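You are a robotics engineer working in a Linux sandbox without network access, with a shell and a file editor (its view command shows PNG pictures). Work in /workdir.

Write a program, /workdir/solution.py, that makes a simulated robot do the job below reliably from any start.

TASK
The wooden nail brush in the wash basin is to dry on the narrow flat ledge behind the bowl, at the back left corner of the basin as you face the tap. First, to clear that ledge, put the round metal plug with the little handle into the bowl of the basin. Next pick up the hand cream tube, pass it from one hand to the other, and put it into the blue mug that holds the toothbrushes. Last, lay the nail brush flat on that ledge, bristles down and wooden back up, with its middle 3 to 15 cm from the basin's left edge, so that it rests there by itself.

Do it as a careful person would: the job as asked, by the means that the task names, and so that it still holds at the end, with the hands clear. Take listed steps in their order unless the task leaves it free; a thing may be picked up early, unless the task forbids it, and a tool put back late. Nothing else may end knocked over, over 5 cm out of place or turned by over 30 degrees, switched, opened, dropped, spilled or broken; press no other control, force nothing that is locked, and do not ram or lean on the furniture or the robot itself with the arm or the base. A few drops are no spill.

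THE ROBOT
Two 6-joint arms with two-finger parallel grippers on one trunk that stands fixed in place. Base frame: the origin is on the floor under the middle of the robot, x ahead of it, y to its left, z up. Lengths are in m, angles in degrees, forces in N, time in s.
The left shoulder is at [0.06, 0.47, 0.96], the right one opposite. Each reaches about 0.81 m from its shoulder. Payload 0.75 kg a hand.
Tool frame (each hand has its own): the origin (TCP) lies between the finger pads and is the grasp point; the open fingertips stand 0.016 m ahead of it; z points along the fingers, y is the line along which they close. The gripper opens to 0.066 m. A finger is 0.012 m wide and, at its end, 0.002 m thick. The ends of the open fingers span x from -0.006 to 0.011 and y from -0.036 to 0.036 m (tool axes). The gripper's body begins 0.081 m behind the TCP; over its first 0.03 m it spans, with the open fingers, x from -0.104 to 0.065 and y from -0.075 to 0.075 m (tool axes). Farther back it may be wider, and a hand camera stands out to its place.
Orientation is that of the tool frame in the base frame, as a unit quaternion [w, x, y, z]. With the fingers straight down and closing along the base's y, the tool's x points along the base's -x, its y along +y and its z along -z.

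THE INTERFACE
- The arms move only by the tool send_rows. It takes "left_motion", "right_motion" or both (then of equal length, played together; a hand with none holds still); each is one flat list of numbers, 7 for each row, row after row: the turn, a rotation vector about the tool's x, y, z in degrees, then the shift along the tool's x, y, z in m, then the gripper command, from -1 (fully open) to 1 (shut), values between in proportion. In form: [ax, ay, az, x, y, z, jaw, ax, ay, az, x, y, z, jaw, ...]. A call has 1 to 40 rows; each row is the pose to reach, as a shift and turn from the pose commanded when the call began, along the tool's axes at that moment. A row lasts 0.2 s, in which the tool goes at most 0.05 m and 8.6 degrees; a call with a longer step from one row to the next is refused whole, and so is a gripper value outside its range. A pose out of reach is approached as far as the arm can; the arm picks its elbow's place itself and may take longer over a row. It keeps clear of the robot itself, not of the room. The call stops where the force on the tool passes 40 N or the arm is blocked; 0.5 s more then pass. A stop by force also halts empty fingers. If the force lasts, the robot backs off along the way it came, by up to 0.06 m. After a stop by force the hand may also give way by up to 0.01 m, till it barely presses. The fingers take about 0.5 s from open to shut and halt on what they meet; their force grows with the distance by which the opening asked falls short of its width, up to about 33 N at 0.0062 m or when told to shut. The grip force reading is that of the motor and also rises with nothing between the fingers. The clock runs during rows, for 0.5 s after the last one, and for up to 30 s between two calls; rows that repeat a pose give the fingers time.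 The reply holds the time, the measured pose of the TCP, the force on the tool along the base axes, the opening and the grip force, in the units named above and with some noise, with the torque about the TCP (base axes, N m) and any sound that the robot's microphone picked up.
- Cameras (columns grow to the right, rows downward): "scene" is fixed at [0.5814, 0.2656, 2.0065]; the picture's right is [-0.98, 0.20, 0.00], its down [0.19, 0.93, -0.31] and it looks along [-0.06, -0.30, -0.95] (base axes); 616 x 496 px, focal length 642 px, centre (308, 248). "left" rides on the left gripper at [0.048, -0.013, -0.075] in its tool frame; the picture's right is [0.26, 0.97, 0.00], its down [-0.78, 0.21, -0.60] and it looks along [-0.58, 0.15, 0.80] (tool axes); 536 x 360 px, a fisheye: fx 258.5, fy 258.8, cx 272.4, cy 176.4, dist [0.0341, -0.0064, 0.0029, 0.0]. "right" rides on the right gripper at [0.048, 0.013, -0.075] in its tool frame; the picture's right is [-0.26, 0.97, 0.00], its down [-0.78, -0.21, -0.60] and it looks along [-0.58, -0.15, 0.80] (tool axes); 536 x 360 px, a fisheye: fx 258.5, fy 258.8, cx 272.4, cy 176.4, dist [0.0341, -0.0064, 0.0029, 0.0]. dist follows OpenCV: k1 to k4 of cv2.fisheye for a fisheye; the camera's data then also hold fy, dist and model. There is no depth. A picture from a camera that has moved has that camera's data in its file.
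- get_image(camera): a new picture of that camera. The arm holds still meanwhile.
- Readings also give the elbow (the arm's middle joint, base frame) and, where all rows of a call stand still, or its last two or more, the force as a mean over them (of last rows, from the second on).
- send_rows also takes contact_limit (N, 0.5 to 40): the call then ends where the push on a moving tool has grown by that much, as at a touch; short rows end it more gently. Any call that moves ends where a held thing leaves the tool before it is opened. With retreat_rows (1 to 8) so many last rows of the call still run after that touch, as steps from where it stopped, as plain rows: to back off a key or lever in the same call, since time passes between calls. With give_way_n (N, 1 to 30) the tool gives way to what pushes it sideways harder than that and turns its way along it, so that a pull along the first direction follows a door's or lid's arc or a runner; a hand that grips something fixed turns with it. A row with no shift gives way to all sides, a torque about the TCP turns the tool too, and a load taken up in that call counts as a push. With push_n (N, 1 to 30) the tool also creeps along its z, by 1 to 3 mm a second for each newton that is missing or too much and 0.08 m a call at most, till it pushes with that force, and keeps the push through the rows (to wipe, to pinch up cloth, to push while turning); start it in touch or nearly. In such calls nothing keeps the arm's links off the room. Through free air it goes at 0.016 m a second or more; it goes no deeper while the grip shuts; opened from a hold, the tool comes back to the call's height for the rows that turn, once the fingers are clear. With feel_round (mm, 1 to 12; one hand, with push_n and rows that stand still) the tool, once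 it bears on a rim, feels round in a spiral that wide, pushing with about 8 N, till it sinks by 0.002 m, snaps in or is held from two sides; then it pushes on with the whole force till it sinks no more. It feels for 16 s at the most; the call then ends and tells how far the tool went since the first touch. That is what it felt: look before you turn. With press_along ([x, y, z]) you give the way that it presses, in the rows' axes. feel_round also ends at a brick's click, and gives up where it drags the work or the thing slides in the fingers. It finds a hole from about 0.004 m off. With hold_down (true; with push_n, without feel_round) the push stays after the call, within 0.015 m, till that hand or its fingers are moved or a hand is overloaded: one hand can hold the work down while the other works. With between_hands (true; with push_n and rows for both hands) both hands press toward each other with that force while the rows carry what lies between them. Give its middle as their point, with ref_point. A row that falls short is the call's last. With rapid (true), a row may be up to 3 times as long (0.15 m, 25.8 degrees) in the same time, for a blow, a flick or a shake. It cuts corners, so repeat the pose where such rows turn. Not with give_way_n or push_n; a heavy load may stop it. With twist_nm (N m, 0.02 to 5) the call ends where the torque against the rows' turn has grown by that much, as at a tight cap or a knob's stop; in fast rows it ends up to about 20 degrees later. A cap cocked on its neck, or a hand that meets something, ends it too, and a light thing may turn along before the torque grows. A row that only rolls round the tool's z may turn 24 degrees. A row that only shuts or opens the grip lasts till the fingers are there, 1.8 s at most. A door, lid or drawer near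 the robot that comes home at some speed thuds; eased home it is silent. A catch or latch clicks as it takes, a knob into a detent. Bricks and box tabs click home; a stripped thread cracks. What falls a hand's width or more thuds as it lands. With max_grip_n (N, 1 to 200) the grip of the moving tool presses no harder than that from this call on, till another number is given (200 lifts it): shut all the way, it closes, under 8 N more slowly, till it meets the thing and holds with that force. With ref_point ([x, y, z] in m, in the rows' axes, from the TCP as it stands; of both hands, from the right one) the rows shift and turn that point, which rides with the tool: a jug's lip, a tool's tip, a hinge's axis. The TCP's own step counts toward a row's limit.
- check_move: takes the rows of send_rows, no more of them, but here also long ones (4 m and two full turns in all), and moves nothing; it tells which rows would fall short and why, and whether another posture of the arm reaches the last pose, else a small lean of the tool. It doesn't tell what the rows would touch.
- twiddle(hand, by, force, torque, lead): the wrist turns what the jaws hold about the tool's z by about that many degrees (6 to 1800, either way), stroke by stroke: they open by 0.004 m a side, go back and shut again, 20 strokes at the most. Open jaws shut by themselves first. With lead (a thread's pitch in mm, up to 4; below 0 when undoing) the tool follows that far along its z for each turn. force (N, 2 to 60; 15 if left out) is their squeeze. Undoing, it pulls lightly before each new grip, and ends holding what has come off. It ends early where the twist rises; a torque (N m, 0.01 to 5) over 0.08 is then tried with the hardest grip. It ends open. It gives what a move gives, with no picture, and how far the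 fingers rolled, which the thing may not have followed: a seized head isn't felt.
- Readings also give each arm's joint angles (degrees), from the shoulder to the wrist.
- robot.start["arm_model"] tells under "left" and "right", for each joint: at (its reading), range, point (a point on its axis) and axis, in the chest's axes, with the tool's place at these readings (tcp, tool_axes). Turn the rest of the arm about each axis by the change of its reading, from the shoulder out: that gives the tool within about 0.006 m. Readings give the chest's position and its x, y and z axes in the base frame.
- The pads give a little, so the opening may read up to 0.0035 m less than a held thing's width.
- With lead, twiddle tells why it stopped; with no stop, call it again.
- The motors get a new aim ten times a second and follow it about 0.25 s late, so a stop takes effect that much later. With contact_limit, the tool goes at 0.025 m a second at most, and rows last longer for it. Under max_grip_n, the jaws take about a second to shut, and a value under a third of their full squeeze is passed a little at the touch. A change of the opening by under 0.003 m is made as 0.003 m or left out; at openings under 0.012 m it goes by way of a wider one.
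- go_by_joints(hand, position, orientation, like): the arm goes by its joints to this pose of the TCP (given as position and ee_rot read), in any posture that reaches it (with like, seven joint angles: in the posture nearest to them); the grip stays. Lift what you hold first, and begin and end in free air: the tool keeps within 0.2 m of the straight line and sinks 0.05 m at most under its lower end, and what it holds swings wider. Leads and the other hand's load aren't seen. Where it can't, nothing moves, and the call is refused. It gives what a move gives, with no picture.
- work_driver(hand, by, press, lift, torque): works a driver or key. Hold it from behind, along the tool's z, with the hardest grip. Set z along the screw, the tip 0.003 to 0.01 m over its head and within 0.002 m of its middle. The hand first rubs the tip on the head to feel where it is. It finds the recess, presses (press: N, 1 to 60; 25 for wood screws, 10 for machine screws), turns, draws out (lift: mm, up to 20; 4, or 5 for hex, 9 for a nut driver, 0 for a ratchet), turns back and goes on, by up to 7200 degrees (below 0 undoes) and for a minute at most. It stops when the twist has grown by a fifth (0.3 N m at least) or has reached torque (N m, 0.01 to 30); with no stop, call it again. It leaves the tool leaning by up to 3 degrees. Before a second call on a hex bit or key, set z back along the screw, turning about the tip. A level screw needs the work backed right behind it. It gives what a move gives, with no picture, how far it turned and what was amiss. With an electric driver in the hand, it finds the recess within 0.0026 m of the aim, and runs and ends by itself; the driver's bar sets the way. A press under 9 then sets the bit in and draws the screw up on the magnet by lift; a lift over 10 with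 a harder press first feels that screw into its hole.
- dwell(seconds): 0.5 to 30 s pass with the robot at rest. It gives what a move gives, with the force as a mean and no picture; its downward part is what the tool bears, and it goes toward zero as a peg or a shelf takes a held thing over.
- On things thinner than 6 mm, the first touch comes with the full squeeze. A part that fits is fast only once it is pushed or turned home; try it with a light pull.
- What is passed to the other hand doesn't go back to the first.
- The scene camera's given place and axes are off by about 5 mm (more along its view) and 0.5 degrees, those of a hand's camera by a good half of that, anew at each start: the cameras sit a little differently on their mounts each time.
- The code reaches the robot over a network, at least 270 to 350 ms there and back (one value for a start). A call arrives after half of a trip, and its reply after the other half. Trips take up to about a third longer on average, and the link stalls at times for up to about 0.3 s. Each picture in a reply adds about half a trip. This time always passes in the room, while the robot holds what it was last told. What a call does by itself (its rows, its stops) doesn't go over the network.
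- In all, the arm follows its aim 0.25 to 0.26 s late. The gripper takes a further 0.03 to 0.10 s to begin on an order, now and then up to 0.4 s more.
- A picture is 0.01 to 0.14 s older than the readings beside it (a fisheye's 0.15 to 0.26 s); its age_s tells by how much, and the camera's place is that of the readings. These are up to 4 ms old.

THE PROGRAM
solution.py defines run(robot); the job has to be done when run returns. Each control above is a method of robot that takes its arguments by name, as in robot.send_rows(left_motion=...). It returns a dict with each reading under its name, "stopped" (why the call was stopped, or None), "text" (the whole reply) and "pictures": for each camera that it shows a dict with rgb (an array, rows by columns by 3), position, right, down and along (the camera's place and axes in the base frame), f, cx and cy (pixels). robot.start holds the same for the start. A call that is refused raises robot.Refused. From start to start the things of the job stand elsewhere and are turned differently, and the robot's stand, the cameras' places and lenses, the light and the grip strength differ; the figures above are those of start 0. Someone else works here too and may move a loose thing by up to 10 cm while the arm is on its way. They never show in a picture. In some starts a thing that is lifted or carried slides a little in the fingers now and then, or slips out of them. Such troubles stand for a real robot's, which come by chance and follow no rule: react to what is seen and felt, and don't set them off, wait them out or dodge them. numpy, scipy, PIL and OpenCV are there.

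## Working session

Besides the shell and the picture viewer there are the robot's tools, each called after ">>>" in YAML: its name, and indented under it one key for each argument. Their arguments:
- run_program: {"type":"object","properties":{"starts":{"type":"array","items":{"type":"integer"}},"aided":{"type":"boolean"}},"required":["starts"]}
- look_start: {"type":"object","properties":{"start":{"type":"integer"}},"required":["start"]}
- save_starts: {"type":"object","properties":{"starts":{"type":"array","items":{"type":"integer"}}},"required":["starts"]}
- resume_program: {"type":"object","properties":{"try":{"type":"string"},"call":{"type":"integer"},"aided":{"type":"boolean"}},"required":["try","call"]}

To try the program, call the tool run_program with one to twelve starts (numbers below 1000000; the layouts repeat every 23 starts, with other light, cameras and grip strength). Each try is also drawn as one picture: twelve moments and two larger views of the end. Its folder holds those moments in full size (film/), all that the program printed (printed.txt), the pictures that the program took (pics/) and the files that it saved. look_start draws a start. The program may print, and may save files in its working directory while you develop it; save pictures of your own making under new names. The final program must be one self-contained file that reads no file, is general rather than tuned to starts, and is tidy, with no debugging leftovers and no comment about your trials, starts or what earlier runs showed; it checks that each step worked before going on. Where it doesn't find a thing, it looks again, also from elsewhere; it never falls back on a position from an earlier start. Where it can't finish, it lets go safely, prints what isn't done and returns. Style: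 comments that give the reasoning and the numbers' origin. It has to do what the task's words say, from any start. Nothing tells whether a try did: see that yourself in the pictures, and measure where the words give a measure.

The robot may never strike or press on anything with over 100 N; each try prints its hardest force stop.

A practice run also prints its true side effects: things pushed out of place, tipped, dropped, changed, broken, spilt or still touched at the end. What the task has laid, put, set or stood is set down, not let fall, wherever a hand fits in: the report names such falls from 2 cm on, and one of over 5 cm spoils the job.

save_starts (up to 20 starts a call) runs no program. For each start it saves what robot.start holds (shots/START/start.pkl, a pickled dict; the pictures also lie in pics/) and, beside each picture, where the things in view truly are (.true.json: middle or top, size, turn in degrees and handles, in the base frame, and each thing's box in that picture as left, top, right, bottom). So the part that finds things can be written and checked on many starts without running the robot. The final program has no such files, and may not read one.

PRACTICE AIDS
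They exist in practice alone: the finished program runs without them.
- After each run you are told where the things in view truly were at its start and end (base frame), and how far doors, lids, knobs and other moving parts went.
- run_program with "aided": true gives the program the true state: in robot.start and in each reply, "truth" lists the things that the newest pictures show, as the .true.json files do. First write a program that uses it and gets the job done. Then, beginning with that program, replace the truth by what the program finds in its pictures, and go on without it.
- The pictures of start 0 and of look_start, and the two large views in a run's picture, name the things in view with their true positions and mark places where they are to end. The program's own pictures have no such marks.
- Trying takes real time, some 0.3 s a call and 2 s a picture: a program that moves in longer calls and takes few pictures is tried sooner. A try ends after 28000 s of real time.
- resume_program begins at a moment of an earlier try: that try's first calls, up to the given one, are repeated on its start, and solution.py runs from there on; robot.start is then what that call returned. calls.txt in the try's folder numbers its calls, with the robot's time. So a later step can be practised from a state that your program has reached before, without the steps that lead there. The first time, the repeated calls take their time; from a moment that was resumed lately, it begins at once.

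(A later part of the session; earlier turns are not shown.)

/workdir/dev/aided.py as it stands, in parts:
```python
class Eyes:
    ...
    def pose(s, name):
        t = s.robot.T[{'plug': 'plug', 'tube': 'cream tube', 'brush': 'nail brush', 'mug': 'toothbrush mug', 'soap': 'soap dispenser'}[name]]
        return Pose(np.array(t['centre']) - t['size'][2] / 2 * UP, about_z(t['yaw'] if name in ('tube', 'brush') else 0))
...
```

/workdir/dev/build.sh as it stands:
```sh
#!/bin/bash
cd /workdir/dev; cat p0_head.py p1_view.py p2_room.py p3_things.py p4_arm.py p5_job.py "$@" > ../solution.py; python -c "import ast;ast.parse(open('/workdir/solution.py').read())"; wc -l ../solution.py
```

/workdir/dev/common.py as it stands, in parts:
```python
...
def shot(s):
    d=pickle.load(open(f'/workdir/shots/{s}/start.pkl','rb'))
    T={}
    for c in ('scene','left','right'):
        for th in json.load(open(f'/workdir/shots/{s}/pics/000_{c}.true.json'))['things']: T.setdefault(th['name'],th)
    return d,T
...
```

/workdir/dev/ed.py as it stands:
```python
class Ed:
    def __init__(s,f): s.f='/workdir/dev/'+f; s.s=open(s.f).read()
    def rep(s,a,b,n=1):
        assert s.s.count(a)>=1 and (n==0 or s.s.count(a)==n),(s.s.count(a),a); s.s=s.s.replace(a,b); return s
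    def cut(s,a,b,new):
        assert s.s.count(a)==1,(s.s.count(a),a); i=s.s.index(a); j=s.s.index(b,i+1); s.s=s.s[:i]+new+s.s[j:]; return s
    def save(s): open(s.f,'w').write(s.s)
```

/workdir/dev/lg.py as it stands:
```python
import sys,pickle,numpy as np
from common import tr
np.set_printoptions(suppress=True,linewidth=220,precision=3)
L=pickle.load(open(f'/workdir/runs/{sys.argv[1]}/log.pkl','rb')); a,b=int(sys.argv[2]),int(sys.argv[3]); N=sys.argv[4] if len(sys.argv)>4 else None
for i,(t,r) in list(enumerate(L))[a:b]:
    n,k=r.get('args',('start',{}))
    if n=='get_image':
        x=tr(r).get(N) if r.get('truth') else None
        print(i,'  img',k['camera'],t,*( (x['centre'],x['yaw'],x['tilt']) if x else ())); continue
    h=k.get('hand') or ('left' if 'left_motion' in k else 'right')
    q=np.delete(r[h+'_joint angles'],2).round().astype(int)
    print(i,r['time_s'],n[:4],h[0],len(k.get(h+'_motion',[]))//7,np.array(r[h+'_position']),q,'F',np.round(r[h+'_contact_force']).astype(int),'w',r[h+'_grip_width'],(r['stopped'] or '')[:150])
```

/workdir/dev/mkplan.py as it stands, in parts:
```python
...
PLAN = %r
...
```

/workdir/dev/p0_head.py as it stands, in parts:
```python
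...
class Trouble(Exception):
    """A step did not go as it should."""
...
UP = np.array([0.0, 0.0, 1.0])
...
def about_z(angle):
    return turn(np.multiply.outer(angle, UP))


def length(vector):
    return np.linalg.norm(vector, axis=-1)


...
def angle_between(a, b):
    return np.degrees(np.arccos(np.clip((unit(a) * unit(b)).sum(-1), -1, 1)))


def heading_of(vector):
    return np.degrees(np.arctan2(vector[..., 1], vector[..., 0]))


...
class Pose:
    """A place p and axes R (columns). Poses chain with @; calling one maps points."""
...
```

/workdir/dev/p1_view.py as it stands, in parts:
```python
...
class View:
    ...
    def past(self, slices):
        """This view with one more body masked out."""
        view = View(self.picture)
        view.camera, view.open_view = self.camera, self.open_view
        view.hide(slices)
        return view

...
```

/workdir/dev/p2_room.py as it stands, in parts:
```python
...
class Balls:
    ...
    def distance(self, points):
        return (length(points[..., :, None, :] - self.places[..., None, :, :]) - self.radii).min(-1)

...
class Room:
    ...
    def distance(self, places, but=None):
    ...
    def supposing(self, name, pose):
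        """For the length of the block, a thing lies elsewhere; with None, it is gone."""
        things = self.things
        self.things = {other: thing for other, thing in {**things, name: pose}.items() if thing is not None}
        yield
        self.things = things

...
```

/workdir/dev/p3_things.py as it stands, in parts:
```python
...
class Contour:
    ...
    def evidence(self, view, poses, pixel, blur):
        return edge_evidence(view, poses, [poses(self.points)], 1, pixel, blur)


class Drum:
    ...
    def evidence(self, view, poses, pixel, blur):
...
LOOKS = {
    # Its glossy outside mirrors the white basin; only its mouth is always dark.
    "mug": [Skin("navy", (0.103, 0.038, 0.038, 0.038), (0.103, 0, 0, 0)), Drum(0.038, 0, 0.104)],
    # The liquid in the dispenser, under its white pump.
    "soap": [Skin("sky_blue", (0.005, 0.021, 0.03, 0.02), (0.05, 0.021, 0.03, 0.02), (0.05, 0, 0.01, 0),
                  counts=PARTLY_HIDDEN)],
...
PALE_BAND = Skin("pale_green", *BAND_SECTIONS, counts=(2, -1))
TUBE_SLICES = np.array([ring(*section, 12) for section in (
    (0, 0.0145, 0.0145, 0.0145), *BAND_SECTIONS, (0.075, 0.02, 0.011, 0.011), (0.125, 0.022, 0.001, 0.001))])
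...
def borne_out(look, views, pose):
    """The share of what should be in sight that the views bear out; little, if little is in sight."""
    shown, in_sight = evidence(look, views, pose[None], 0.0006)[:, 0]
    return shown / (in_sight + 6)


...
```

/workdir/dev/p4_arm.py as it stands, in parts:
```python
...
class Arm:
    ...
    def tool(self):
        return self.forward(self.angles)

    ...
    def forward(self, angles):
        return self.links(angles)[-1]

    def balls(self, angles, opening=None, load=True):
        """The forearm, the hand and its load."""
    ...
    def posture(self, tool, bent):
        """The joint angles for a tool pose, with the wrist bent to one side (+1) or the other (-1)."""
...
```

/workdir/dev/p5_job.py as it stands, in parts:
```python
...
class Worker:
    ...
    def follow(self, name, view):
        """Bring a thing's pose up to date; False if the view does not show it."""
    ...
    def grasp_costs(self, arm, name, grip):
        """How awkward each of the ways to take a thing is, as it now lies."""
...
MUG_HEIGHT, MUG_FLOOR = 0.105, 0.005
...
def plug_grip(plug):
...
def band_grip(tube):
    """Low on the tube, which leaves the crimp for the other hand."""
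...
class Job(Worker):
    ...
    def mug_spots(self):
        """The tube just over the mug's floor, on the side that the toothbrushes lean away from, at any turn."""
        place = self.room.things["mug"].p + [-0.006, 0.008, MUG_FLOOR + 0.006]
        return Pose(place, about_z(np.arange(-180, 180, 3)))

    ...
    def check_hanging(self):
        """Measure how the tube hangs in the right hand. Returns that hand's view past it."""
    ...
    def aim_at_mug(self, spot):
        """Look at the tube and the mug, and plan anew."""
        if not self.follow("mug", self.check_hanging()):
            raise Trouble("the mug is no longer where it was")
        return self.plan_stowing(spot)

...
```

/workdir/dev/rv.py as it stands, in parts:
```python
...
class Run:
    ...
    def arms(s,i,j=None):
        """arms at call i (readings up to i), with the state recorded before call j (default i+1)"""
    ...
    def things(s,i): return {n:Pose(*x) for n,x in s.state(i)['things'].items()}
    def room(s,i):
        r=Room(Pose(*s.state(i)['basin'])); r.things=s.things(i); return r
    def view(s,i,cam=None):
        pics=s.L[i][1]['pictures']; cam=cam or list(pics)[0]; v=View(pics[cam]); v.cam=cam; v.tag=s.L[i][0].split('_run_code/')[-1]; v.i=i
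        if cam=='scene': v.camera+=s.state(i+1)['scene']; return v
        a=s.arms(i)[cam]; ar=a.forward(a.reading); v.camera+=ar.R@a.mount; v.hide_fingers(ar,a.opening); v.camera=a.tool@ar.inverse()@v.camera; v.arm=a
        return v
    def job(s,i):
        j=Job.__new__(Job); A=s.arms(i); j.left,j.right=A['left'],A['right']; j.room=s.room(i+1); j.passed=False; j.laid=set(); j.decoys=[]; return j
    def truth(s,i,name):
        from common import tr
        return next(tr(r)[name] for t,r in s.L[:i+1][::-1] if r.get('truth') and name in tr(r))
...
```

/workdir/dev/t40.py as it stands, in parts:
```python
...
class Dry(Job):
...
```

```bash
cd /workdir/dev; export OMP_NUM_THREADS=1 OPENBLAS_NUM_THREADS=1; cat > t44.py <<'EOF'
from rv import *
f3=lambda v:'(%s)'%','.join('%3.0f'%x for x in np.array(v)*1000)
for p in sys.argv[1:]:
  for d in sorted(glob.glob(f'/workdir/runs/{p}*')):
    R=Run(os.path.basename(d))
    pics=[i for i,(t,r) in enumerate(R.L) if i and r['pictures'] and 'aim_at_mug' in t and 'right' in r['pictures']]
    if len(pics)<2: continue
    m=np.array(R.truth(pics[0],'toothbrush mug')['centre']); s=f'{R.name:12}'
    for i in (pics[0],pics[1],pics[-1]):
        j=i+1
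        while R.L[j][1]['pictures'] or 'inspect' in R.L[j][0]: j+=1
        v=R.view(i); a=R.arms(i,j)['right']; t=a.tool@a.hold; em=R.things(j)['mug']; vp=v.past(t(TUBE_SLICES))
        sh,ins=evidence(LOOKS['mug'],[vp],em[None],0.0006)[:,0]
        s+=f' {f3((em.p-m)[:2])} {sh:4.0f}/{ins:4.0f} b{borne_out([PALE_BAND],[v],t):.2f} |'
    print(s)
EOF
python t44.py 014 015 016 017 018
```

```text
014_start10  (  0, -6)   77/ 135 b0.30 | ( -1,  1)   52/  47 b0.54 | (  1,  0)   34/  32 b0.45 |
014_start12  ( -4, -1)   91/ 152 b-0.30 | (  0,  2)   67/  63 b0.23 | ( -3,  1)   52/  49 b0.41 |
014_start2   (  3, -5)   79/ 146 b0.47 | (  2,  3)   83/ 100 b0.70 | (  0,  0)   71/  72 b0.68 |
014_start3   ( 14, -6)   53/ 111 b0.81 | (  1, -1)  121/ 134 b0.84 | (  3, -1)   92/  96 b0.84 |
014_start4   (  7, -0)   89/ 165 b0.53 | (  4,  4)   75/  84 b0.60 | (  2,  2)   67/  67 b0.69 |
014_start5   (  1, -4)   86/ 162 b0.34 | (  4,  3)   76/  84 b0.57 | (  6,  4)   54/  60 b0.56 |
014_start8   ( -5,  6)   72/ 148 b0.35 | (  1,  4)   40/  41 b0.22 | (  1,  4)   54/  51 b0.44 |
014_start9   ( -1, -2)   72/ 162 b0.07 | ( -0,  3)   48/  44 b0.04 | (  0,  4)   47/  40 b0.45 |
015_start13  ( -6,  1)   65/ 116 b0.69 | ( -2,  3)   66/  66 b0.63 | ( -3,  2)   59/  58 b0.67 |
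015_start15  (  4,-13)  109/ 182 b0.41 | ( -1, -0)  100/ 111 b0.67 | (  4, -1)   84/  85 b0.72 |
015_start16  (  4, -5)   79/ 152 b0.59 | (  1,  1)   71/  70 b0.83 | (  0,  0)   53/  48 b0.85 |
015_start18  ( -2,  3)   49/  96 b0.70 | (  1,  4)   77/  81 b0.79 | (  1,  3)   88/  92 b0.86 |
015_start19  ( -1,  6)   90/ 143 b0.50 | ( -0,  3)   56/  63 b0.57 | ( -0,  3)   73/  76 b0.76 |
015_start20  ( -3,  7)   85/ 145 b0.59 | (  4,  9)   64/  72 b0.65 | (  4,  7)   79/  83 b0.72 |
015_start21  (  6,  3)  108/ 175 b0.21 | (  4,  5)   72/  89 b0.60 | (  2,  3)   84/  93 b0.68 |
015_start22  (  8, -6)   40/  90 b0.72 | (  4, -0)   85/ 102 b0.83 | (  3, -1)   75/  84 b0.83 |
015_start3   (  5, -3)  101/ 166 b0.41 | (  2,  4)   70/  96 b0.62 | (  2,  1)   58/  70 b0.58 |
015_start6   (  2, -3)   55/ 100 b0.70 | ( -1,  1)   88/  95 b0.71 | ( -2,  0)   88/  90 b0.78 |
016_start1   (  2,  0)   73/ 143 b0.50 | (  5,  6)   63/  73 b0.65 | (  3,  3)   66/  71 b0.64 |
016_start15  (  7, -5)  103/ 175 b0.45 | (  3,  1)   80/  91 b0.71 | (  4,  1)   78/  84 b0.74 |
016_start2   (  6, -3)   95/ 158 b-0.01 | (  5,  5)   38/  35 b0.25 | (  6,  2)   47/  47 b0.33 |
017_start3   (  7, -3)   91/ 148 b0.61 | (  6,  5)   72/  76 b0.67 | (  8,  4)   47/  56 b0.64 |
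018_start10  ( -2, -5)   87/ 149 b0.55 | ( -1, -1)   55/  58 b0.62 | ( -1, -1)   56/  58 b0.73 |
018_start12  (  3, -4)  109/ 184 b-0.27 | (  3,  3)   72/  77 b0.56 | (  4,  3)   62/  68 b0.54 |
018_start8   ( -2,  4)   79/ 152 b0.28 | (  3,  4)   49/  49 b0.30 | (  2,  4)   51/  47 b0.38 |
018_start9   ( -6, -1)  121/ 195 b0.12 | ( -4,  3)   18/  13 b0.10 | ( -6,  6)   17/  15 b0.09 |
```

```bash
cd /workdir/dev; export OMP_NUM_THREADS=1 OPENBLAS_NUM_THREADS=1; cat t40.py | head -60; cat common.py | head -40
```

```text
"""plan test: recoveries from random fallen poses. t40.py KIND N [seed]"""
from rv import *
R=Run('016_start1')
class Done(Exception): pass
class Dry(Job):
    def __init__(s,by):
        A=R.arms(3); s.left,s.right=A['left'],A['right']; s.arms=s.left,s.right; s.room=Room(Pose([.515,by,.812])); s.laid=set(); s.passed=False; s.out=[]
        s.room.things={'soap':Pose([.688,by+.088,.812]),'mug':Pose([.686,by-.215,.812])}
        for a in s.arms:
            a.misreading=np.zeros(6); a.move=lambda goal,*x,a=a,**k: setattr(a,'reading',a.nearest_posture(goal,a.reading)); a.grip=lambda o,a=a: setattr(a,'opening',o)
            Worker.park(s,a)
    def travel(s,arm,q): arm.reading=q
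    def check_hold(s,arm): pass
    def watch(s,arm,name): return s.room.things[name]
    def clear(s,a,name): B=a.balls(a.angles,load=False); return (s.room.distance(B.places,but=name)-B.radii).min()*1000
    def take(s,arm,name,watch,choose,opening,widths):
        tool=choose(None); c,q=s.costs(arm,[tool[None]],opening); arm.reading=q[0]; arm.opening=opening
        s.out.append(f'{arm.name[0]}+{name[0]} p{angle_between(tool.z,-UP):.0f} c{c[0]:.0f} g{s.clear(arm,name):.0f}'); s.worst=max(s.worst,c[0])
        arm.load,arm.hold=name,tool.inverse()@s.room.things.pop(name); arm.opening={'plug':.016 if widths[0]<.02 else .047,'tube':.029 if widths[0]>.01 else .0105,'brush':.035}[name]
    def let_go(s,arm,opening):
        t=arm.tool@arm.hold; name=arm.load; arm.load=None; arm.opening=opening; c=s.costs(arm,[arm.tool[None]],opening)[0][0]; s.worst=max(s.worst,c)
        s.out.append(f'-t{angle_between(t.z,UP):.0f} p{angle_between(arm.tool.z,-UP):.0f} c{c:.0f} g{s.clear(arm,name):.0f}'); s.last=t
    def seek(s,name):
        t=s.last; tilt=angle_between(t.z,UP); rest=RESTS['brush'][2 if tilt>100 else 0]
        s.room.things[name]=Pose([*t.at(.017*UP)[:2],.706 if t.p[2]<.79 else .812],about_z(heading_of(t.x)))@rest
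    def pass_tube(s): t,g=s.plan_meeting(72); a=s.left.balls(s.left.posture(t@s.left.hold.inverse(),1),load=False); b=s.right.balls(s.right.posture(t@g,1),.044); s.out.append('meet tilt%.0f gap%.0f'%(angle_between(t.z,UP),1000*(b.distance(a.places)-a.radii).min())); raise Done
    def stow_tube(s): s.out.append('mug%.0f'%s.mug_costs(s.right.hold)[0].min()); raise Done
if __name__=='__main__':
  kind=sys.argv[1]; rng=np.random.default_rng(int(sys.argv[3]) if len(sys.argv)>3 else 0); bad=0
  for n in range(int(sys.argv[2])):
    by=rng.choice([-.057,-.007,.043,.143]); J=Dry(by); J.worst=0; name={'p':'plug','l':'tube','r':'tube','b':'brush'}[kind[0]]; J.passed=kind[0]=='r'
    if name!='brush': J.room.things['brush']=Pose([.46,by+.087,.706],about_z(-90))
    if name!='plug': J.room.things['plug']=Pose([.425,by-.02,.706]); J.laid.add('plug')
    while 1:
        x,y,yaw=rng.uniform(.37,.565),rng.uniform(-.17,.2),rng.uniform(-180,180); t=Pose([x,by+y,.706],about_z(yaw))@RESTS[name][int(kind[1])]
        B=LOAD_BALLS[name]; d=J.room.distance(t(B[:,:3]))-B[:,3]; c=t(B[:,:3])-J.room.basin.at(BOWL_MIDDLE)
        if (np.abs(c[:,:2])<FLOOR_HALF-.005).all() and all(block_gap(o.inverse()(t(B[:,:3])),*BLOCKS[k][0]).min()>B[0,3] for k,o in J.room.things.items()): break
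    J.room.things[name]=t; t0=time.time(); ok=False
    move,done={'plug':(J.move_plug,J.plug_is_in_bowl),'tube':(J.move_tube,lambda:False),'brush':(J.move_brush,J.brush_is_on_ledge)}[name]
    for k in range(6):
        try: move()
        except Done: ok=True; break
        except Trouble as e:
            J.out.append('['+str(e)[4:34]+']')
            if 'aside' not in str(e): break
        for a in J.arms: J.park(a)
        if name in J.room.things and done(): ok=True; break
    bad+=not ok or J.worst>20
    if not ok or J.worst>16: print('OK ' if ok else 'BAD','by%.2f x%.2f y%.2f yaw%.0f'%(by,x,y,yaw),' '.join(J.out[:9]),'%.0fs'%(time.time()-t0),flush=True)
  print(kind,'bad',bad)
import json, pickle, numpy as np, cv2
def shot(s):
    d=pickle.load(open(f'/workdir/shots/{s}/start.pkl','rb'))
    T={}
    for c in ('scene','left','right'):
        for th in json.load(open(f'/workdir/shots/{s}/pics/000_{c}.true.json'))['things']: T.setdefault(th['name'],th)
    return d,T
def project(p,P):
    Q=(np.asarray(P,float)-p['position'])@np.array([p['right'],p['down'],p['along']]).T
    if p.get('model')=='fisheye':
        r=np.hypot(Q[...,0],Q[...,1])+1e-12; t=np.arctan2(r,Q[...,2]); k=p['dist']
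        d=t*(1+k[0]*t**2+k[1]*t**4+k[2]*t**6+k[3]*t**8)
        return np.stack([p['cx']+p['f']*d*Q[...,0]/r,p['cy']+p['fy']*d*Q[...,1]/r],-1)
    return np.stack([p['cx']+p['f']*Q[...,0]/Q[...,2],p['cy']+p['f']*Q[...,1]/Q[...,2]],-1)
def rect(p,x0,x1,y0,y1,z,res=0.001):
    # rows: x descending (wall at the top); columns: y descending (left at left)
    X,Y=np.meshgrid(np.arange(x1,x0,-res),np.arange(y1,y0,-res),indexing='ij')
    uv=project(p,np.stack([X,Y,np.full_like(X,z)],-1)).astype(np.float32)
    return cv2.remap(p['rgb'],uv[...,0],uv[...,1],cv2.INTER_CUBIC)
def rrect(x0,x1,hy,r,z,n=12):
    P=[]
    for cx,cy,a in ((x1-r,hy-r,0),(x0+r,hy-r,90),(x0+r,-hy+r,180),(x1-r,-hy+r,270)):
        t=np.radians(a+np.linspace(0,90,n)); P+=list(np.c_[cx+r*np.cos(t),cy+r*np.sin(t),np.full(n,z)])
    P=np.array(P+P[:1]); out=[]
    for a,b in zip(P[:-1],P[1:]):
        k=max(1,int(np.linalg.norm(b-a)/0.005)); out+=[a+(b-a)*i/k for i in range(k)]
    return np.array(out)
def circ(c,r,n=48):
    t=np.linspace(0,2*np.pi,n); return np.array(c)+np.c_[r*np.cos(t),r*np.sin(t),0*t]
def draw(img,p,P,col,s=1):
    uv=(project(p,P)+0.5)*s-0.5
    for a,b in zip(uv[:-1],uv[1:]):
        if np.linalg.norm(a-b)<100*s and np.abs(a).max()<1e4: cv2.line(img,tuple((a*16).astype(int)),tuple((b*16).astype(int)),col,1,cv2.LINE_AA,4)
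def tr(r):
    t=r.get('truth')
    if isinstance(t,dict): t=t.get('things',t)
    return {x['name']:x for x in t}
def grid(ims,cols,out):
    h=max(i.shape[0] for i in ims);w=max(i.shape[1] for i in ims);rows=(len(ims)+cols-1)//cols
    W=np.zeros((h*rows,w*cols,3),np.uint8)
```

```bash
cd /workdir/dev; export OMP_NUM_THREADS=1 OPENBLAS_NUM_THREADS=1; cat > t45.py <<'EOF'
from t40 import *
from common import shot
for n in range(23):
    d,T=shot(n); by=T['wash basin']['centre'][1] if 'centre' in T['wash basin'] else T['wash basin']['top'][1]
    J=Dry(by); p=T['plug']['centre']; t=T['cream tube']
    J.room.things.update(plug=Pose([p[0],p[1],.812]),tube=Pose([*t['centre'][:2],.812],about_z(t['yaw'])),brush=Pose([.46,by+.087,.706],about_z(-90)))
    g=plug_grip(J.room.things['plug']); c=J.grasp_costs(J.left,'plug',g); k=np.argmin(c); tool=J.room.things['plug']@g.tools[k]
    with J.room.supposing('tube',None): c0=J.grasp_costs(J.left,'plug',g).min()
    B=J.left.balls(J.left.posture(tool,1),g.opening); gap=(J.room.distance(B.places,but='plug')-B.radii).min()
    with J.room.supposing('plug',None): ct=J.grasp_costs(J.left,'tube',band_grip(J.room.things['tube'])).min()
    print(n,'by%.3f'%by,'plug',np.round([p[0],p[1]-by],3),'tube',np.round([t['centre'][0],t['centre'][1]-by],3),'cost %.1f without %.1f gap %.0f hd %.0f p %.0f| tube cost %.1f'%(c.min(),c0,gap*1000,heading_of(tool.z),angle_between(tool.z,-UP),ct))
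R=Run('018_start12')
for i in (3,4): print(R.things(i))
EOF
python t45.py | head -23; python - <<'EOF'
import sys; sys.path.insert(0,'/workdir/dev')
from rv import *
R=Run('018_start12')
for i,(t,r) in enumerate(R.L[:8]): print(i,t)
print({n:t.p for n,t in R.things(5).items()}, R.room(5).basin.p)
J=R.job(4); J.room=R.room(5); g=plug_grip(J.room.things['plug']); print(J.grasp_costs(J.left,'plug',g).min())
EOF
```

```text
0 by-0.057 plug [0.668 0.262] tube [0.669 0.178] cost 0.5 without 0.4 gap 8 hd 6 p 55| tube cost 0.6
1 by0.043 plug [0.66  0.244] tube [0.717 0.169] cost 0.2 without 0.2 gap 9 hd 6 p 35| tube cost 8.3
2 by-0.057 plug [0.665 0.269] tube [0.66 0.19] cost 5.6 without 0.4 gap 0 hd 6 p 55| tube cost 0.5
3 by-0.007 plug [0.659 0.238] tube [0.656 0.163] cost 0.6 without 0.2 gap 10 hd -12 p 40| tube cost 0.3
4 by-0.057 plug [0.672 0.243] tube [0.649 0.165] cost 2.3 without 0.4 gap 7 hd -12 p 55| tube cost 0.3
5 by-0.057 plug [0.694 0.257] tube [0.663 0.196] cost 65.6 without 0.8 gap -17 hd -6 p 55| tube cost 0.5
6 by-0.007 plug [0.647 0.261] tube [0.695 0.182] cost 0.2 without 0.2 gap 9 hd 6 p 35| tube cost 1.0
7 by-0.057 plug [0.663 0.246] tube [0.687 0.178] cost 0.3 without 0.3 gap 10 hd 0 p 45| tube cost 0.9
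8 by-0.057 plug [0.658 0.259] tube [0.661 0.191] cost 1.1 without 0.3 gap 5 hd 0 p 55| tube cost 0.5
9 by-0.057 plug [0.696 0.231] tube [0.69  0.159] cost 1.1 without 0.7 gap 7 hd -6 p 55| tube cost 1.8
10 by0.043 plug [0.669 0.235] tube [0.709 0.165] cost 0.2 without 0.2 gap 9 hd 0 p 35| tube cost 1.6
11 by0.143 plug [0.669 0.241] tube [0.719 0.164] cost 0.2 without 0.2 gap 9 hd 6 p 35| tube cost 14.9
12 by-0.057 plug [0.708 0.232] tube [0.638 0.184] cost 79.5 without 0.9 gap -14 hd -24 p 40| tube cost 0.2
13 by-0.007 plug [0.694 0.269] tube [0.689 0.189] cost 15.4 without 0.7 gap -4 hd 12 p 55| tube cost 0.7
14 by-0.057 plug [0.639 0.253] tube [0.66  0.192] cost 0.2 without 0.2 gap 9 hd -6 p 35| tube cost 0.8
15 by-0.057 plug [0.648 0.237] tube [0.648 0.16 ] cost 0.2 without 0.2 gap 10 hd -12 p 40| tube cost 0.3
16 by-0.057 plug [0.636 0.232] tube [0.702 0.256] cost 0.1 without 0.1 gap 9 hd -24 p 35| tube cost 1.1
17 by-0.057 plug [0.682 0.255] tube [0.677 0.189] cost 7.6 without 0.5 gap -2 hd 0 p 55| tube cost 0.8
18 by-0.057 plug [0.633 0.268] tube [0.677 0.177] cost 0.2 without 0.2 gap 9 hd 0 p 35| tube cost 0.8
19 by-0.057 plug [0.639 0.246] tube [0.709 0.188] cost 0.2 without 0.2 gap 10 hd -12 p 40| tube cost 1.7
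20 by0.043 plug [0.678 0.266] tube [0.708 0.172] cost 0.3 without 0.3 gap 10 hd 18 p 50| tube cost 1.1
21 by-0.057 plug [0.698 0.257] tube [0.661 0.166] cost 6.2 without 0.9 gap 4 hd 6 p 55| tube cost 0.6
22 by-0.057 plug [0.673 0.257] tube [0.654 0.193] cost 21.1 without 0.4 gap -8 hd -6 p 55| tube cost 0.4
0 start
1 survey/park/travel_to/travel/swing
2 survey/face/travel/swing
3 survey
4 move_plug/carry/fetch/make_way/pick_up/take/close_in/travel_to/travel/swing
5 move_plug/carry/fetch/make_way/pick_up/take/close_in/watch
6 move_plug/carry/fetch/make_way/pick_up/take/close_in/move
7 move_plug/carry/fetch/make_way/pick_up/take/close_in/watch
{'mug': array([ 0.678, -0.27 ,  0.812]), 'soap': array([0.69 , 0.032, 0.813]), 'plug': array([0.703, 0.177, 0.813]), 'tube': array([0.64 , 0.129, 0.808]), 'brush': array([0.454, 0.034, 0.706])} [ 0.509 -0.053  0.812]
75.58668155414978
```

```bash
cd /workdir/dev; export OMP_NUM_THREADS=1 OPENBLAS_NUM_THREADS=1; python an.py 014_start5 014_start12 015_start22 015_start13 013_start17 017_start5| cut -c1-420; python lg.py 014_start12 3 18 'cream tube' | cut -c1-150; python - <<'EOF'
import sys; sys.path.insert(0,'/workdir/dev')
from rv import *
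for run in ('014_start5','014_start12','015_start22'):
    R=Run(run); i=next(i for i,(t,r) in enumerate(R.L) if 'take/grip' in t); a=R.arms(i)['left']; print(run,i,a.tool.p,heading_of(a.tool.z),angle_between(a.tool.z,-UP),a.tool.x)
EOF
grep -n "plug" bak6/p5_job.py | head -20
```

```text
014_start5 13:grasp plug err(0,-9,1) 14:l+p16 16:held plug err(4,-9,-2) 24:plug LOST at(480,-111,731) tilt1 move_plug/set_down/move 24-25:plug MOVED(-1,0,-13) tilt0 let_go/grip 36:grasp tube err(2,-11,2) 37:l+t29 39:held tube err(3,-11,1) 40:tube SLID(-11,-5,-7) pass_tube 41:tube SLID(-1,8,-3) pass_tube 42:held tube err(-3,-4,-7) 53:r+t13 60:tube SLID(3,6,2) stow_tube 66:tube LOST at(684,-263,894) tilt2 move_tube/sto
014_start12 12:l+p16 12-13:tube MOVED(1,4,0) tilt0 pick_up/move 17:held plug err(3,7,-0) 20:plug LOST at(521,76,720) tilt4 move_plug/set_down/move 20-21:plug MOVED(0,3,-2) tilt0 let_go/grip 32:l+t29 35:tube SLID(-1,5,7) pass_tube 36:tube SLID(3,-3,6) pass_tube 48:r+t10 58:tube SLID(-5,-0,3) stow_tube 59:held tube err(6,-4,-3) 67:tube LOST at(679,-261,892) tilt1 move_tube/stow_tube/move 66-67:mug MOVED(-2,-4,0) tilt0 
015_start22 12:l+p16 15:plug SLID(6,2,2) set_down 16:plug SLID(3,-7,1) set_down 18:held plug err(-4,-4,4) 22:plug LOST at(457,-94,718) tilt0 move_plug/set_down/move 23-24:brush MOVED(-9,19,0) tilt0 set_down/move 34:l+t29 49:r+t16 54:tube SLID(4,1,-6) stow_tube 56:tube SLID(4,5,-3) stow_tube 63:tube LOST at(684,-261,895) tilt7 move_tube/stow_tube/move 63-64:tube MOVED(2,7,-16) tilt0 let_go/grip 77:grasp brush err(-3,-
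015_start13 17:l+p16 24:plug LOST at(490,-67,718) tilt1 move_plug/set_down/move 36:l+t29 65:r+t11 70:tube SLID(-4,-0,6) stow_tube 72:tube SLID(-5,-6,0) stow_tube 78:tube LOST at(683,-208,893) tilt3 move_tube/stow_tube/move 78-79:tube MOVED(-2,1,-15) tilt0 let_go/grip 93:l+b35 99:brush LOST at(675,180,829) tilt1 move_brush/set_down/move
013_start17 5-6:plug MOVED(-31,-2,0) tilt0 close_in/move 15:grasp plug err(-6,0,1) 16:l+p16 23:plug LOST at(536,83,718) tilt0 move_plug/set_down/move 35:l+t28 38:tube SLID(2,11,9) pass_tube 39:tube SLID(5,-5,7) pass_tube 49:r+t10 54:tube SLID(-5,3,6) stow_tube 55:tube SLID(-3,-1,4) stow_tube 56:tube SLID(-6,-4,6) stow_tube 57:held tube err(0,-1,-7) 62:tube LOST at(674,-254,893) tilt11 move_tube/stow_tube/move 61-62:m
017_start5 15:grasp plug err(2,-8,0) 16:l+p13 18:held plug err(5,-6,-2) 19:plug LOST at(483,102,718) tilt0 move_plug/set_down/travel/swing 18-19:brush MOVED(-8,-13,0) tilt0 travel/swing 44:grasp tube err(0,-7,-1) 45:l+t28 47:tube SLID(-8,-7,-5) pass_tube 48:tube SLID(-2,11,-6) pass_tube 65:r+t14 69:held tube err(5,4,3) 73:tube LOST at(492,-54,718) tilt96 move_tube/stow_tube/travel/swing 72-73:brush MOVED(-3,7,0) tilt
3   img left survey [0.638, 0.127, 0.874] 158.0 0
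4 29.2 send l 21 [0.646 0.213 0.92 ] [ 22  37  70  10  35 -12] F [-20   7   0] w 0.066 
5   img left move_plug/pick_up/take/close_in/watch [0.638, 0.127, 0.874] 158.0 0
6 32.0 send l 6 [0.676 0.199 0.88 ] [ 22  48  56   8  38 -11] F [-23  10   0] w 0.046 
7   img left move_plug/pick_up/take/close_in/watch [0.638, 0.127, 0.874] 158.0 0
8 34.4 send l 3 [0.693 0.19  0.858] [ 22  55  49   8  40 -11] F [-25  10   0] w 0.046 
9   img left move_plug/pick_up/take/close_in/watch [0.638, 0.126, 0.875] 159.0 1
10 37.4 send l 7 [0.708 0.183 0.839] [ 22  61  40   9  41 -11] F [-29  11   1] w 0.046 
11   img left move_plug/pick_up/take/close_in/watch [0.637, 0.123, 0.875] 159.0 4
12 40.3 send l 4 [0.71  0.183 0.839] [ 22  61  40   8  40 -11] F [ 3 -1  4] w 0.0163 
13 42.1 send l 5 [0.708 0.185 0.859] [ 22  59  40   8  43 -10] F [ 1 -2 -9] w 0.0163 
14   img left move_plug/pick_up/check_hold [0.638, 0.127, 0.875] 159.0 0
15 51.8 send l 40 [0.503 0.087 0.777] [ 45  45  81 -26  30  50] F [-12  13   4] w 0.0163 
16 53.2 send l 3 [0.525 0.088 0.77 ] [ 43  49  76 -23  31  46] F [-14  12   3] w 0.0163 
17   img left move_plug/set_down/check_hold [0.638, 0.127, 0.874] 160.0 0
014_start5 14 [0.693 0.191 0.839] -6.234560456356733 55.38615891022405 [-0.565  0.058 -0.823]
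014_start12 12 [0.708 0.18  0.838] -29.759399716522353 38.69844224820867 [-0.676  0.39  -0.625]
015_start22 12 [0.67  0.198 0.84 ] -6.259340088611237 55.593860525864045 [-0.561  0.068 -0.825]
32:        # Places at which something else may pass for a thing, as the drain does for the plug.
33:        self.decoys = [("plug", self.room.basin.at(BOWL_MIDDLE + [DRAIN, 0, 0]))]
163:        if name == "plug" and "tube" in self.room.things:
310:            # Near the middle, along the bowl, and off the drain, whose round edge would be taken for the plug's.
360:    # ------------------------------------------------------------ the plug
362:    def move_plug(self):
365:            if lies_upright(self.room.things["plug"]):
367:                later = self.later_costs(arm, grasps(KNOB, 0, pitches, 0, 0.004), *self.bowl_spots("plug", Pose()), 0.046)
369:                self.pick_up(arm, "plug", grasps(KNOB, heading, pitch, 0, 0.004), 0.046, (0.004, 0.022),
374:                self.pick_up(arm, "plug", options, WIDE, (0.04, 0.052))
376:        self.set_down(arm, *self.bowl_spots("plug", RESTS["plug"][0 if by_knob else 1]), 0.046 if by_knob else WIDE)
377:        self.watch(arm, "plug")
379:    def plug_is_in_bowl(self):
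380:        return "plug" in self.laid and self.room.in_bowl(self.room.things["plug"].p)
741:        for name, move, is_done, place in (("plug", self.move_plug, self.plug_is_in_bowl, "in the bowl"),
```

```bash
cd /workdir/dev; cat devdrop.py mkplan.py; cat p1_view.py
```

```text
PLAN = {(0.334, 0.245, 1.992): [('p', 0.15), ('l', 0.1), ('b', 0.3)], (0.519, 0.393, 1.962): [('p', 0.5), ('l', 0.7), ('b', 0.6)], (0.571, 0.286, 2.011): [('p', 0.3), ('r', 0.1), ('b', 0.9)]}
_getattr = Logged.__getattr__
def _dropping(s, n):
    f = _getattr(s, n)
    if n != 'send_rows': return f
    def g(**k):
        if 'plan' not in s.__dict__: s.plan = list(PLAN.get(tuple(round(float(x), 3) for x in s.start['pictures']['scene']['position']), [])); s.from_ = None
        names = []; fr = sys_frame = _sys._getframe(1); loc = None
        while fr:
            names.append(fr.f_code.co_name)
            if fr.f_code.co_name == 'swing': loc = fr.f_locals
            fr = fr.f_back
        if s.job and s.plan and loc:
            arm = loc['self']; kind = {('plug', 'left'): 'p', ('tube', 'left'): 'l', ('tube', 'right'): 'r', ('brush', 'left'): 'b'}.get((arm.load, arm.name))
            hit = [x for x in s.plan if x[0] == kind]
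            if hit:
                # the fraction counts along the whole swing
                way = arm.forward(np.array(loc['postures'])).p; cum = np.r_[0, np.cumsum(length(np.diff(way, axis=0)))]
                target = way[np.searchsorted(cum, hit[0][1] * cum[-1]).clip(0, len(way) - 1)]
                rows = np.array(k[arm.name + '_motion']).reshape(-1, 7); d = length(arm.tool(rows[:, 3:6]) - target)
                if d.min() < 0.03:
                    i = int(np.argmin(d)); s.plan.remove(hit[0])
                    rows = np.vstack([rows[:min(i + 1, 34)]] + [rows[min(i, 33)]] * 6); rows[-6:-3, 6] = max(-1, 1 - 2 * (arm.opening + 0.02) / WIDE)
                    k[arm.name + '_motion'] = [float(x) for x in rows.ravel()]
                    print('DROP', kind, np.round(target, 3))
        return f(**k)
    return g
Logged.__getattr__ = _dropping
"""mkplan.py START:spec,spec ... ; spec = p|l|r|b + fraction (e.g. p0.3) -> devdrop.py"""
import sys,pickle
plan={}
for a in sys.argv[1:]:
    s,spec=a.split(':'); st=pickle.load(open(f'/workdir/shots/{s}/start.pkl','rb'))
    key=tuple(round(x,3) for x in st['pictures']['scene']['position'])
    plan[key]=[(x[0],float(x[1:])) for x in spec.split(',')]
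open('devdrop.py','w').write('''
PLAN = %r
_getattr = Logged.__getattr__
def _dropping(s, n):
    f = _getattr(s, n)
    if n != 'send_rows': return f
    def g(**k):
        if 'plan' not in s.__dict__: s.plan = list(PLAN.get(tuple(round(float(x), 3) for x in s.start['pictures']['scene']['position']), [])); s.from_ = None
        names = []; fr = sys_frame = _sys._getframe(1); loc = None
        while fr:
            names.append(fr.f_code.co_name)
            if fr.f_code.co_name == 'swing': loc = fr.f_locals
            fr = fr.f_back
        if s.job and s.plan and loc:
            arm = loc['self']; kind = {('plug', 'left'): 'p', ('tube', 'left'): 'l', ('tube', 'right'): 'r', ('brush', 'left'): 'b'}.get((arm.load, arm.name))
            hit = [x for x in s.plan if x[0] == kind]
            if hit:
                # the fraction counts along the whole swing
                way = arm.forward(np.array(loc['postures'])).p; cum = np.r_[0, np.cumsum(length(np.diff(way, axis=0)))]
                target = way[np.searchsorted(cum, hit[0][1] * cum[-1]).clip(0, len(way) - 1)]
                rows = np.array(k[arm.name + '_motion']).reshape(-1, 7); d = length(arm.tool(rows[:, 3:6]) - target)
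                if d.min() < 0.03:
                    i = int(np.argmin(d)); s.plan.remove(hit[0])
                    rows = np.vstack([rows[:min(i + 1, 34)]] + [rows[min(i, 33)]] * 6); rows[-6:-3, 6] = max(-1, 1 - 2 * (arm.opening + 0.02) / WIDE)
                    k[arm.name + '_motion'] = [float(x) for x in rows.ravel()]
                    print('DROP', kind, np.round(target, 3))
        return f(**k)
    return g
Logged.__getattr__ = _dropping
''' % {tuple(float(x) for x in k):v for k,v in plan.items()})


# ---------------------------------------------------------------- pictures

# Sections through a finger: tool z, lowest and highest x, inner and outer face from the pad's plane.
FINGER_SECTIONS = np.array([[0.019, -0.001, 0.007, 0, 0.002], [-0.002, -0.005, 0.013, 0.001, 0.010],
                            [-0.025, -0.015, 0.013, 0.005, 0.027], [-0.038, -0.022, 0.021, 0.006, 0.042],
                            [-0.052, -0.023, 0.022, 0.007, 0.034], [-0.075, -0.022, 0.004, 0.011, 0.040]])

# The outline of the two open fingertips as the left camera sees them (tool frame; the right
# camera sees the mirror image): along the top edge, across the tip, back along the pad.
TIP_OUTLINES = np.array([
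    [[0.0118, -0.0468, -0.0037], [0.0068, -0.0348, 0.0219], [-0.0020, -0.0338, 0.0180], [-0.0046, -0.0338, -0.0180]],
    [[0.0118, 0.0452, -0.0016], [0.0079, 0.0342, 0.0190], [-0.0002, 0.0322, 0.0151], [-0.0065, 0.0322, -0.0138]]])


class View:
    """One picture, with the camera that took it."""

    def __init__(self, picture):
        self.picture = picture
        self.rgb = np.ascontiguousarray(picture["rgb"])
        axes = np.column_stack([picture["right"], picture["down"], picture["along"]])
        self.camera = Pose(picture["position"], Rotation.from_matrix(axes).as_matrix())
        self.focal = np.array([picture["f"], picture.get("fy", picture["f"])])
        self.centre = np.array([picture["cx"], picture["cy"]])
        self.fisheye = np.array(picture["dist"]) if picture.get("model") == "fisheye" else None
        self.open_view = np.ones(self.rgb.shape[:2], np.float32)
        self.blurred = {}

    def bend(self, angle):
        square = angle * angle
        k = self.fisheye.tolist()
        return angle * (1 + square * (k[0] + square * (k[1] + square * (k[2] + square * k[3]))))

    def project(self, points):
        x, y, z = np.moveaxis((points - self.camera.p) @ self.camera.R, -1, 0).astype(np.float32)
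        if self.fisheye is None:
            scale = 1 / np.maximum(z, 1e-3)
        else:
            radius = np.hypot(x, y) + 1e-9
            scale = self.bend(np.arctan2(radius, z)) / radius
        return np.stack([x * scale, y * scale], -1) * self.focal + self.centre

    def rays(self, pixels):
        flat = (np.asarray(pixels, float) - self.centre) / self.focal
        if self.fisheye is not None:
            angle = bent = length(flat)[..., None] + 1e-9
            for _ in range(8):
                angle = angle * bent / self.bend(angle)
            flat = flat * np.tan(np.minimum(angle, 1.5)) / bent
        return unit(np.concatenate([flat, np.ones_like(flat[..., :1])], -1)) @ self.camera.R.T

    def pixel_size(self, point):
        return length(point - self.camera.p) / self.focal[0]

    def read(self, name, pixels, blur=0.0):
        """The values of a layer at pixels (cases, points, 2); 0 outside the picture."""
        blur = round(float(blur), 1)
        if (name, blur) not in self.blurred:
            layer = getattr(self, name).astype(np.float32)
            self.blurred[name, blur] = cv2.GaussianBlur(layer, (0, 0), blur) if blur else layer
        return cv2.remap(self.blurred[name, blur], pixels.astype(np.float32), None, cv2.INTER_LINEAR)

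    @cached_property
    def light(self):
        """Log brightness, so that a contrast is the same number in any light."""
        return np.log(self.rgb.mean(2, dtype=np.float32) + 12)

    @cached_property
    def grain(self):
        """The way that edges run, as a vector at twice their angle: about 1 long on any clear edge."""
        # Taking off a wider blur drops the soft edges of shadows.
        down, right = np.gradient(cv2.GaussianBlur(self.light, (0, 0), 0.8) - cv2.GaussianBlur(self.light, (0, 0), 4))
        # Weighed against its neighbourhood, a faint edge counts as much as a strong one; 0.01 is noise.
        scale = 1.5 * cv2.GaussianBlur(down ** 2 + right ** 2, (0, 0), 2) + 0.01 ** 2
        return np.dstack([down ** 2 - right ** 2, -2 * down * right]) * (self.open_view / scale)[..., None]

    @cached_property
    def tints(self):
        """Log red, green and blue, less those of the picture's white (the basin and the tiles)."""
        logs = np.log(self.rgb.astype(np.float32) + 12)
        white = (self.light > np.percentile(self.light, 60)) & (self.rgb.max(2) < 250)
        return np.moveaxis(logs - np.median(logs[white], 0), -1, 0)

    def verdict(self, share):
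        """How far each pixel speaks for a colour and how far against it, from its share of it.

        Dark pixels tell little against it: they may be a finger that is in the way."""
        vote = np.clip((share - 0.45) / 0.3, -1, 1)
        lit = np.clip((self.tints.mean(0) + 1.25) / 0.4, 0.12, 1) * self.open_view
        return np.dstack([np.maximum(vote, 0), np.maximum(-vote, 0) * lit])

    # The divisors are the things' usual differences between the tints.
    @cached_property
    def green(self):
        red, green, blue = self.tints
        return self.verdict(np.minimum((green - red) / 0.42, (green - blue) / 0.36))

    @cached_property
    def greenness(self):
        red, green, blue = self.tints
        return cv2.GaussianBlur(np.minimum(green - red, green - blue), (0, 0), 0.8)

    @cached_property
    def pale_green(self):
        return self.verdict(self.greenness / 0.13)

    @cached_property
    def greenish(self):
        """Even a trace of green, as from a stripe of a pixel or two."""
        return np.clip((self.greenness - 0.04) / 0.1, 0, 1)

    @cached_property
    def wood(self):
        red, green, blue = self.tints
        return self.verdict(np.minimum((red - green) / 0.2, (green - blue) / 0.28))

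    @cached_property
    def sky_blue(self):
        red, green, blue = self.tints
        return self.verdict(np.min([(green - red) / 0.22, (blue - green) / 0.2, (green + 1.5) / 0.6], 0))

    @cached_property
    def navy(self):
        red, green, blue = self.tints
        return self.verdict(np.minimum((blue - np.maximum(red, green)) / 0.24, -green / 1.5))

    @cached_property
    def speckled(self):
        """Fine contrast that runs every way, as that of bristles does. The picture's median is its noise."""
        contrast = np.sqrt(np.abs(cv2.cornerMinEigenVal(cv2.GaussianBlur(self.light, (0, 0), 0.6), 5)))
        return self.verdict(contrast * self.open_view / (0.025 + 3 * np.median(contrast)))

    def hide(self, slices):
        """Mask out a body, given as slices through it, each by some points round its edge."""
        pixels = self.project(slices).round().astype(np.int32)
        hidden = np.zeros(self.rgb.shape[:2], np.uint8)
        for slab in zip(pixels, pixels[1:]):
            cv2.fillConvexPoly(hidden, cv2.convexHull(np.vstack(slab)), 1)
        self.open_view = self.open_view * (1 - cv2.dilate(hidden, np.ones((7, 7), np.uint8)))

    def hide_fingers(self, tool, opening):
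        """Mask out the hand's own fingers and the black corners of the fisheye."""
        rows, columns = np.indices(self.open_view.shape)
        self.open_view[np.hypot(columns - self.centre[0], rows - self.centre[1]) > 1.07 * self.focal[0]] = 0
        z = np.linspace(*FINGER_SECTIONS[[0, -1], 0], 13)
        low, high, *faces = (np.interp(-z, -FINGER_SECTIONS[:, 0], column) for column in FINGER_SECTIONS.T[1:])
        for side in (-1, 1):
            self.hide(tool(np.stack([np.c_[x, side * (opening / 2 + y), z] for x in (low, high) for y in faces], 1)))

    def past(self, slices):
        """This view with one more body masked out."""
        view = View(self.picture)
        view.camera, view.open_view = self.camera, self.open_view
        view.hide(slices)
        return view

    def mount_shift(self, tool, side):
        """How far a hand camera sits off its given place (tool axes), from the open fingertips.

        Also gives the share of their outline that stood out, from 0 to 1."""
        along = np.linspace(0.08, 0.92, 8)[:, None, None, None]
        outline = TIP_OUTLINES * [1, side, 1]
        points, ahead = (tool((outline[:, :-1] + share * np.diff(outline, axis=1)).reshape(-1, 3))
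                         for share in (along, along + 0.02))
        outward = unit(self.project(ahead) - self.project(points))[:, ::-1] * [1, -1] * side
        outward *= np.tile(np.repeat([1, -1], 3), 8)[:, None]
        shift = np.zeros(3)
        for reach, spread in ((4.0, 0.003), (1.5, 0.001)):
            def contrast(shifts):
                pixels = self.project(points - (shifts @ tool.R.T)[:, None])
                outside, inside = (self.read("light", pixels + step * outward, reach / 2) for step in (reach, -reach))
                return np.tanh((outside - inside) / 0.7).mean(1)

            shift, value = search(contrast, shift, [spread] * 3, rounds=12)
        return shift, value

    def lines(self):
        """The straight edges in view: the normal of the plane through each and the camera, and its
        length in pixels."""
        grey = cv2.GaussianBlur(self.light, (0, 0), 0.9)
        grey = np.clip((grey - np.percentile(grey, 99)) * 170 + 250, 0, 255).astype(np.uint8)
        found = cv2.createLineSegmentDetector(cv2.LSD_REFINE_ADV, 0.8, 0.6, 1.0).detect(grey)[0]
        if found is None:
            return np.zeros((0, 3)), np.zeros(0)
        ends = found.reshape(-1, 2, 2)
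        size = length(ends[:, 1] - ends[:, 0])
        along = ends[:, :1] + np.linspace(0, 1, 7)[None, :, None] * (ends[:, 1:] - ends[:, :1])
        keep = (size > 12) & (self.read("open_view", along).mean(1) > 0.8)
        rays = self.rays(ends[keep])
        return unit(np.cross(rays[:, 0], rays[:, 1])), size[keep]
```

```bash
cd /workdir/dev; cat > /tmp/e.py <<'EOF'
import sys; sys.path.insert(0,'/workdir/dev')
from ed import Ed
e=Ed('mkplan.py')
e.rep("s.plan = list(PLAN.get(tuple(round(float(x), 3) for x in s.start['pictures']['scene']['position']), [])); s.from_ = None",
      "s.plan = list(next((v for q, v in PLAN.items() if length(np.subtract(q, s.start['pictures']['scene']['position'])) < 0.003), [])); s.target = {}")
e.rep("""                way = arm.forward(np.array(loc['postures'])).p; cum = np.r_[0, np.cumsum(length(np.diff(way, axis=0)))]
                target = way[np.searchsorted(cum, hit[0][1] * cum[-1]).clip(0, len(way) - 1)]
""","""                cs = [arm.angles, *loc['corners']]; way = arm.forward(np.vstack([np.linspace(a, b, 20) for a, b in zip(cs, cs[1:])])).p; cum = np.r_[0, np.cumsum(length(np.diff(way, axis=0)))]
                target = s.target.setdefault(kind, way[np.searchsorted(cum, hit[0][1] * cum[-1]).clip(0, len(way) - 1)])
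""")
e.rep("if d.min() < 0.03:","if d.min() < 0.045:")
e.save()
e=Ed('p5_job.py')
e.rep("self.room.things[\"mug\"].p + [-0.006, 0.008, MUG_FLOOR + 0.006]","self.room.things[\"mug\"].p + [-0.007, 0.006, MUG_FLOOR + 0.006]")
e.rep('''        if not self.follow("mug", self.check_hanging()):
            raise Trouble("the mug is no longer where it was")
''','''        view = self.check_hanging()
        # A mere sliver of it between the fingers, a sixth of the whole or less, would only mislead.
        if in_sight(LOOKS["mug"], view, self.room.things["mug"]) > 25 and not self.follow("mug", view):
            raise Trouble("the mug is no longer where it was")
''')
e.save()
e=Ed('p3_things.py')
e.rep('''    shown, in_sight = evidence(look, views, pose[None], 0.0006)[:, 0]
    return shown / (in_sight + 6)
''','''    shown, expected = evidence(look, views, pose[None], 0.0006)[:, 0]
    return shown / (expected + 6)


def in_sight(look, view, pose):
    return evidence(look, [view], pose[None], 0.0006)[1, 0]
''')
e.save()
EOF
python /tmp/e.py; python mkplan.py 3:p0.15,l0.15,b0.3 6:p0.5,r0.15,b0.6 20:p0.3,l0.7,b0.85; ./build.sh devwrap.py devdrop.py
```

```text
1879 ../solution.py
```

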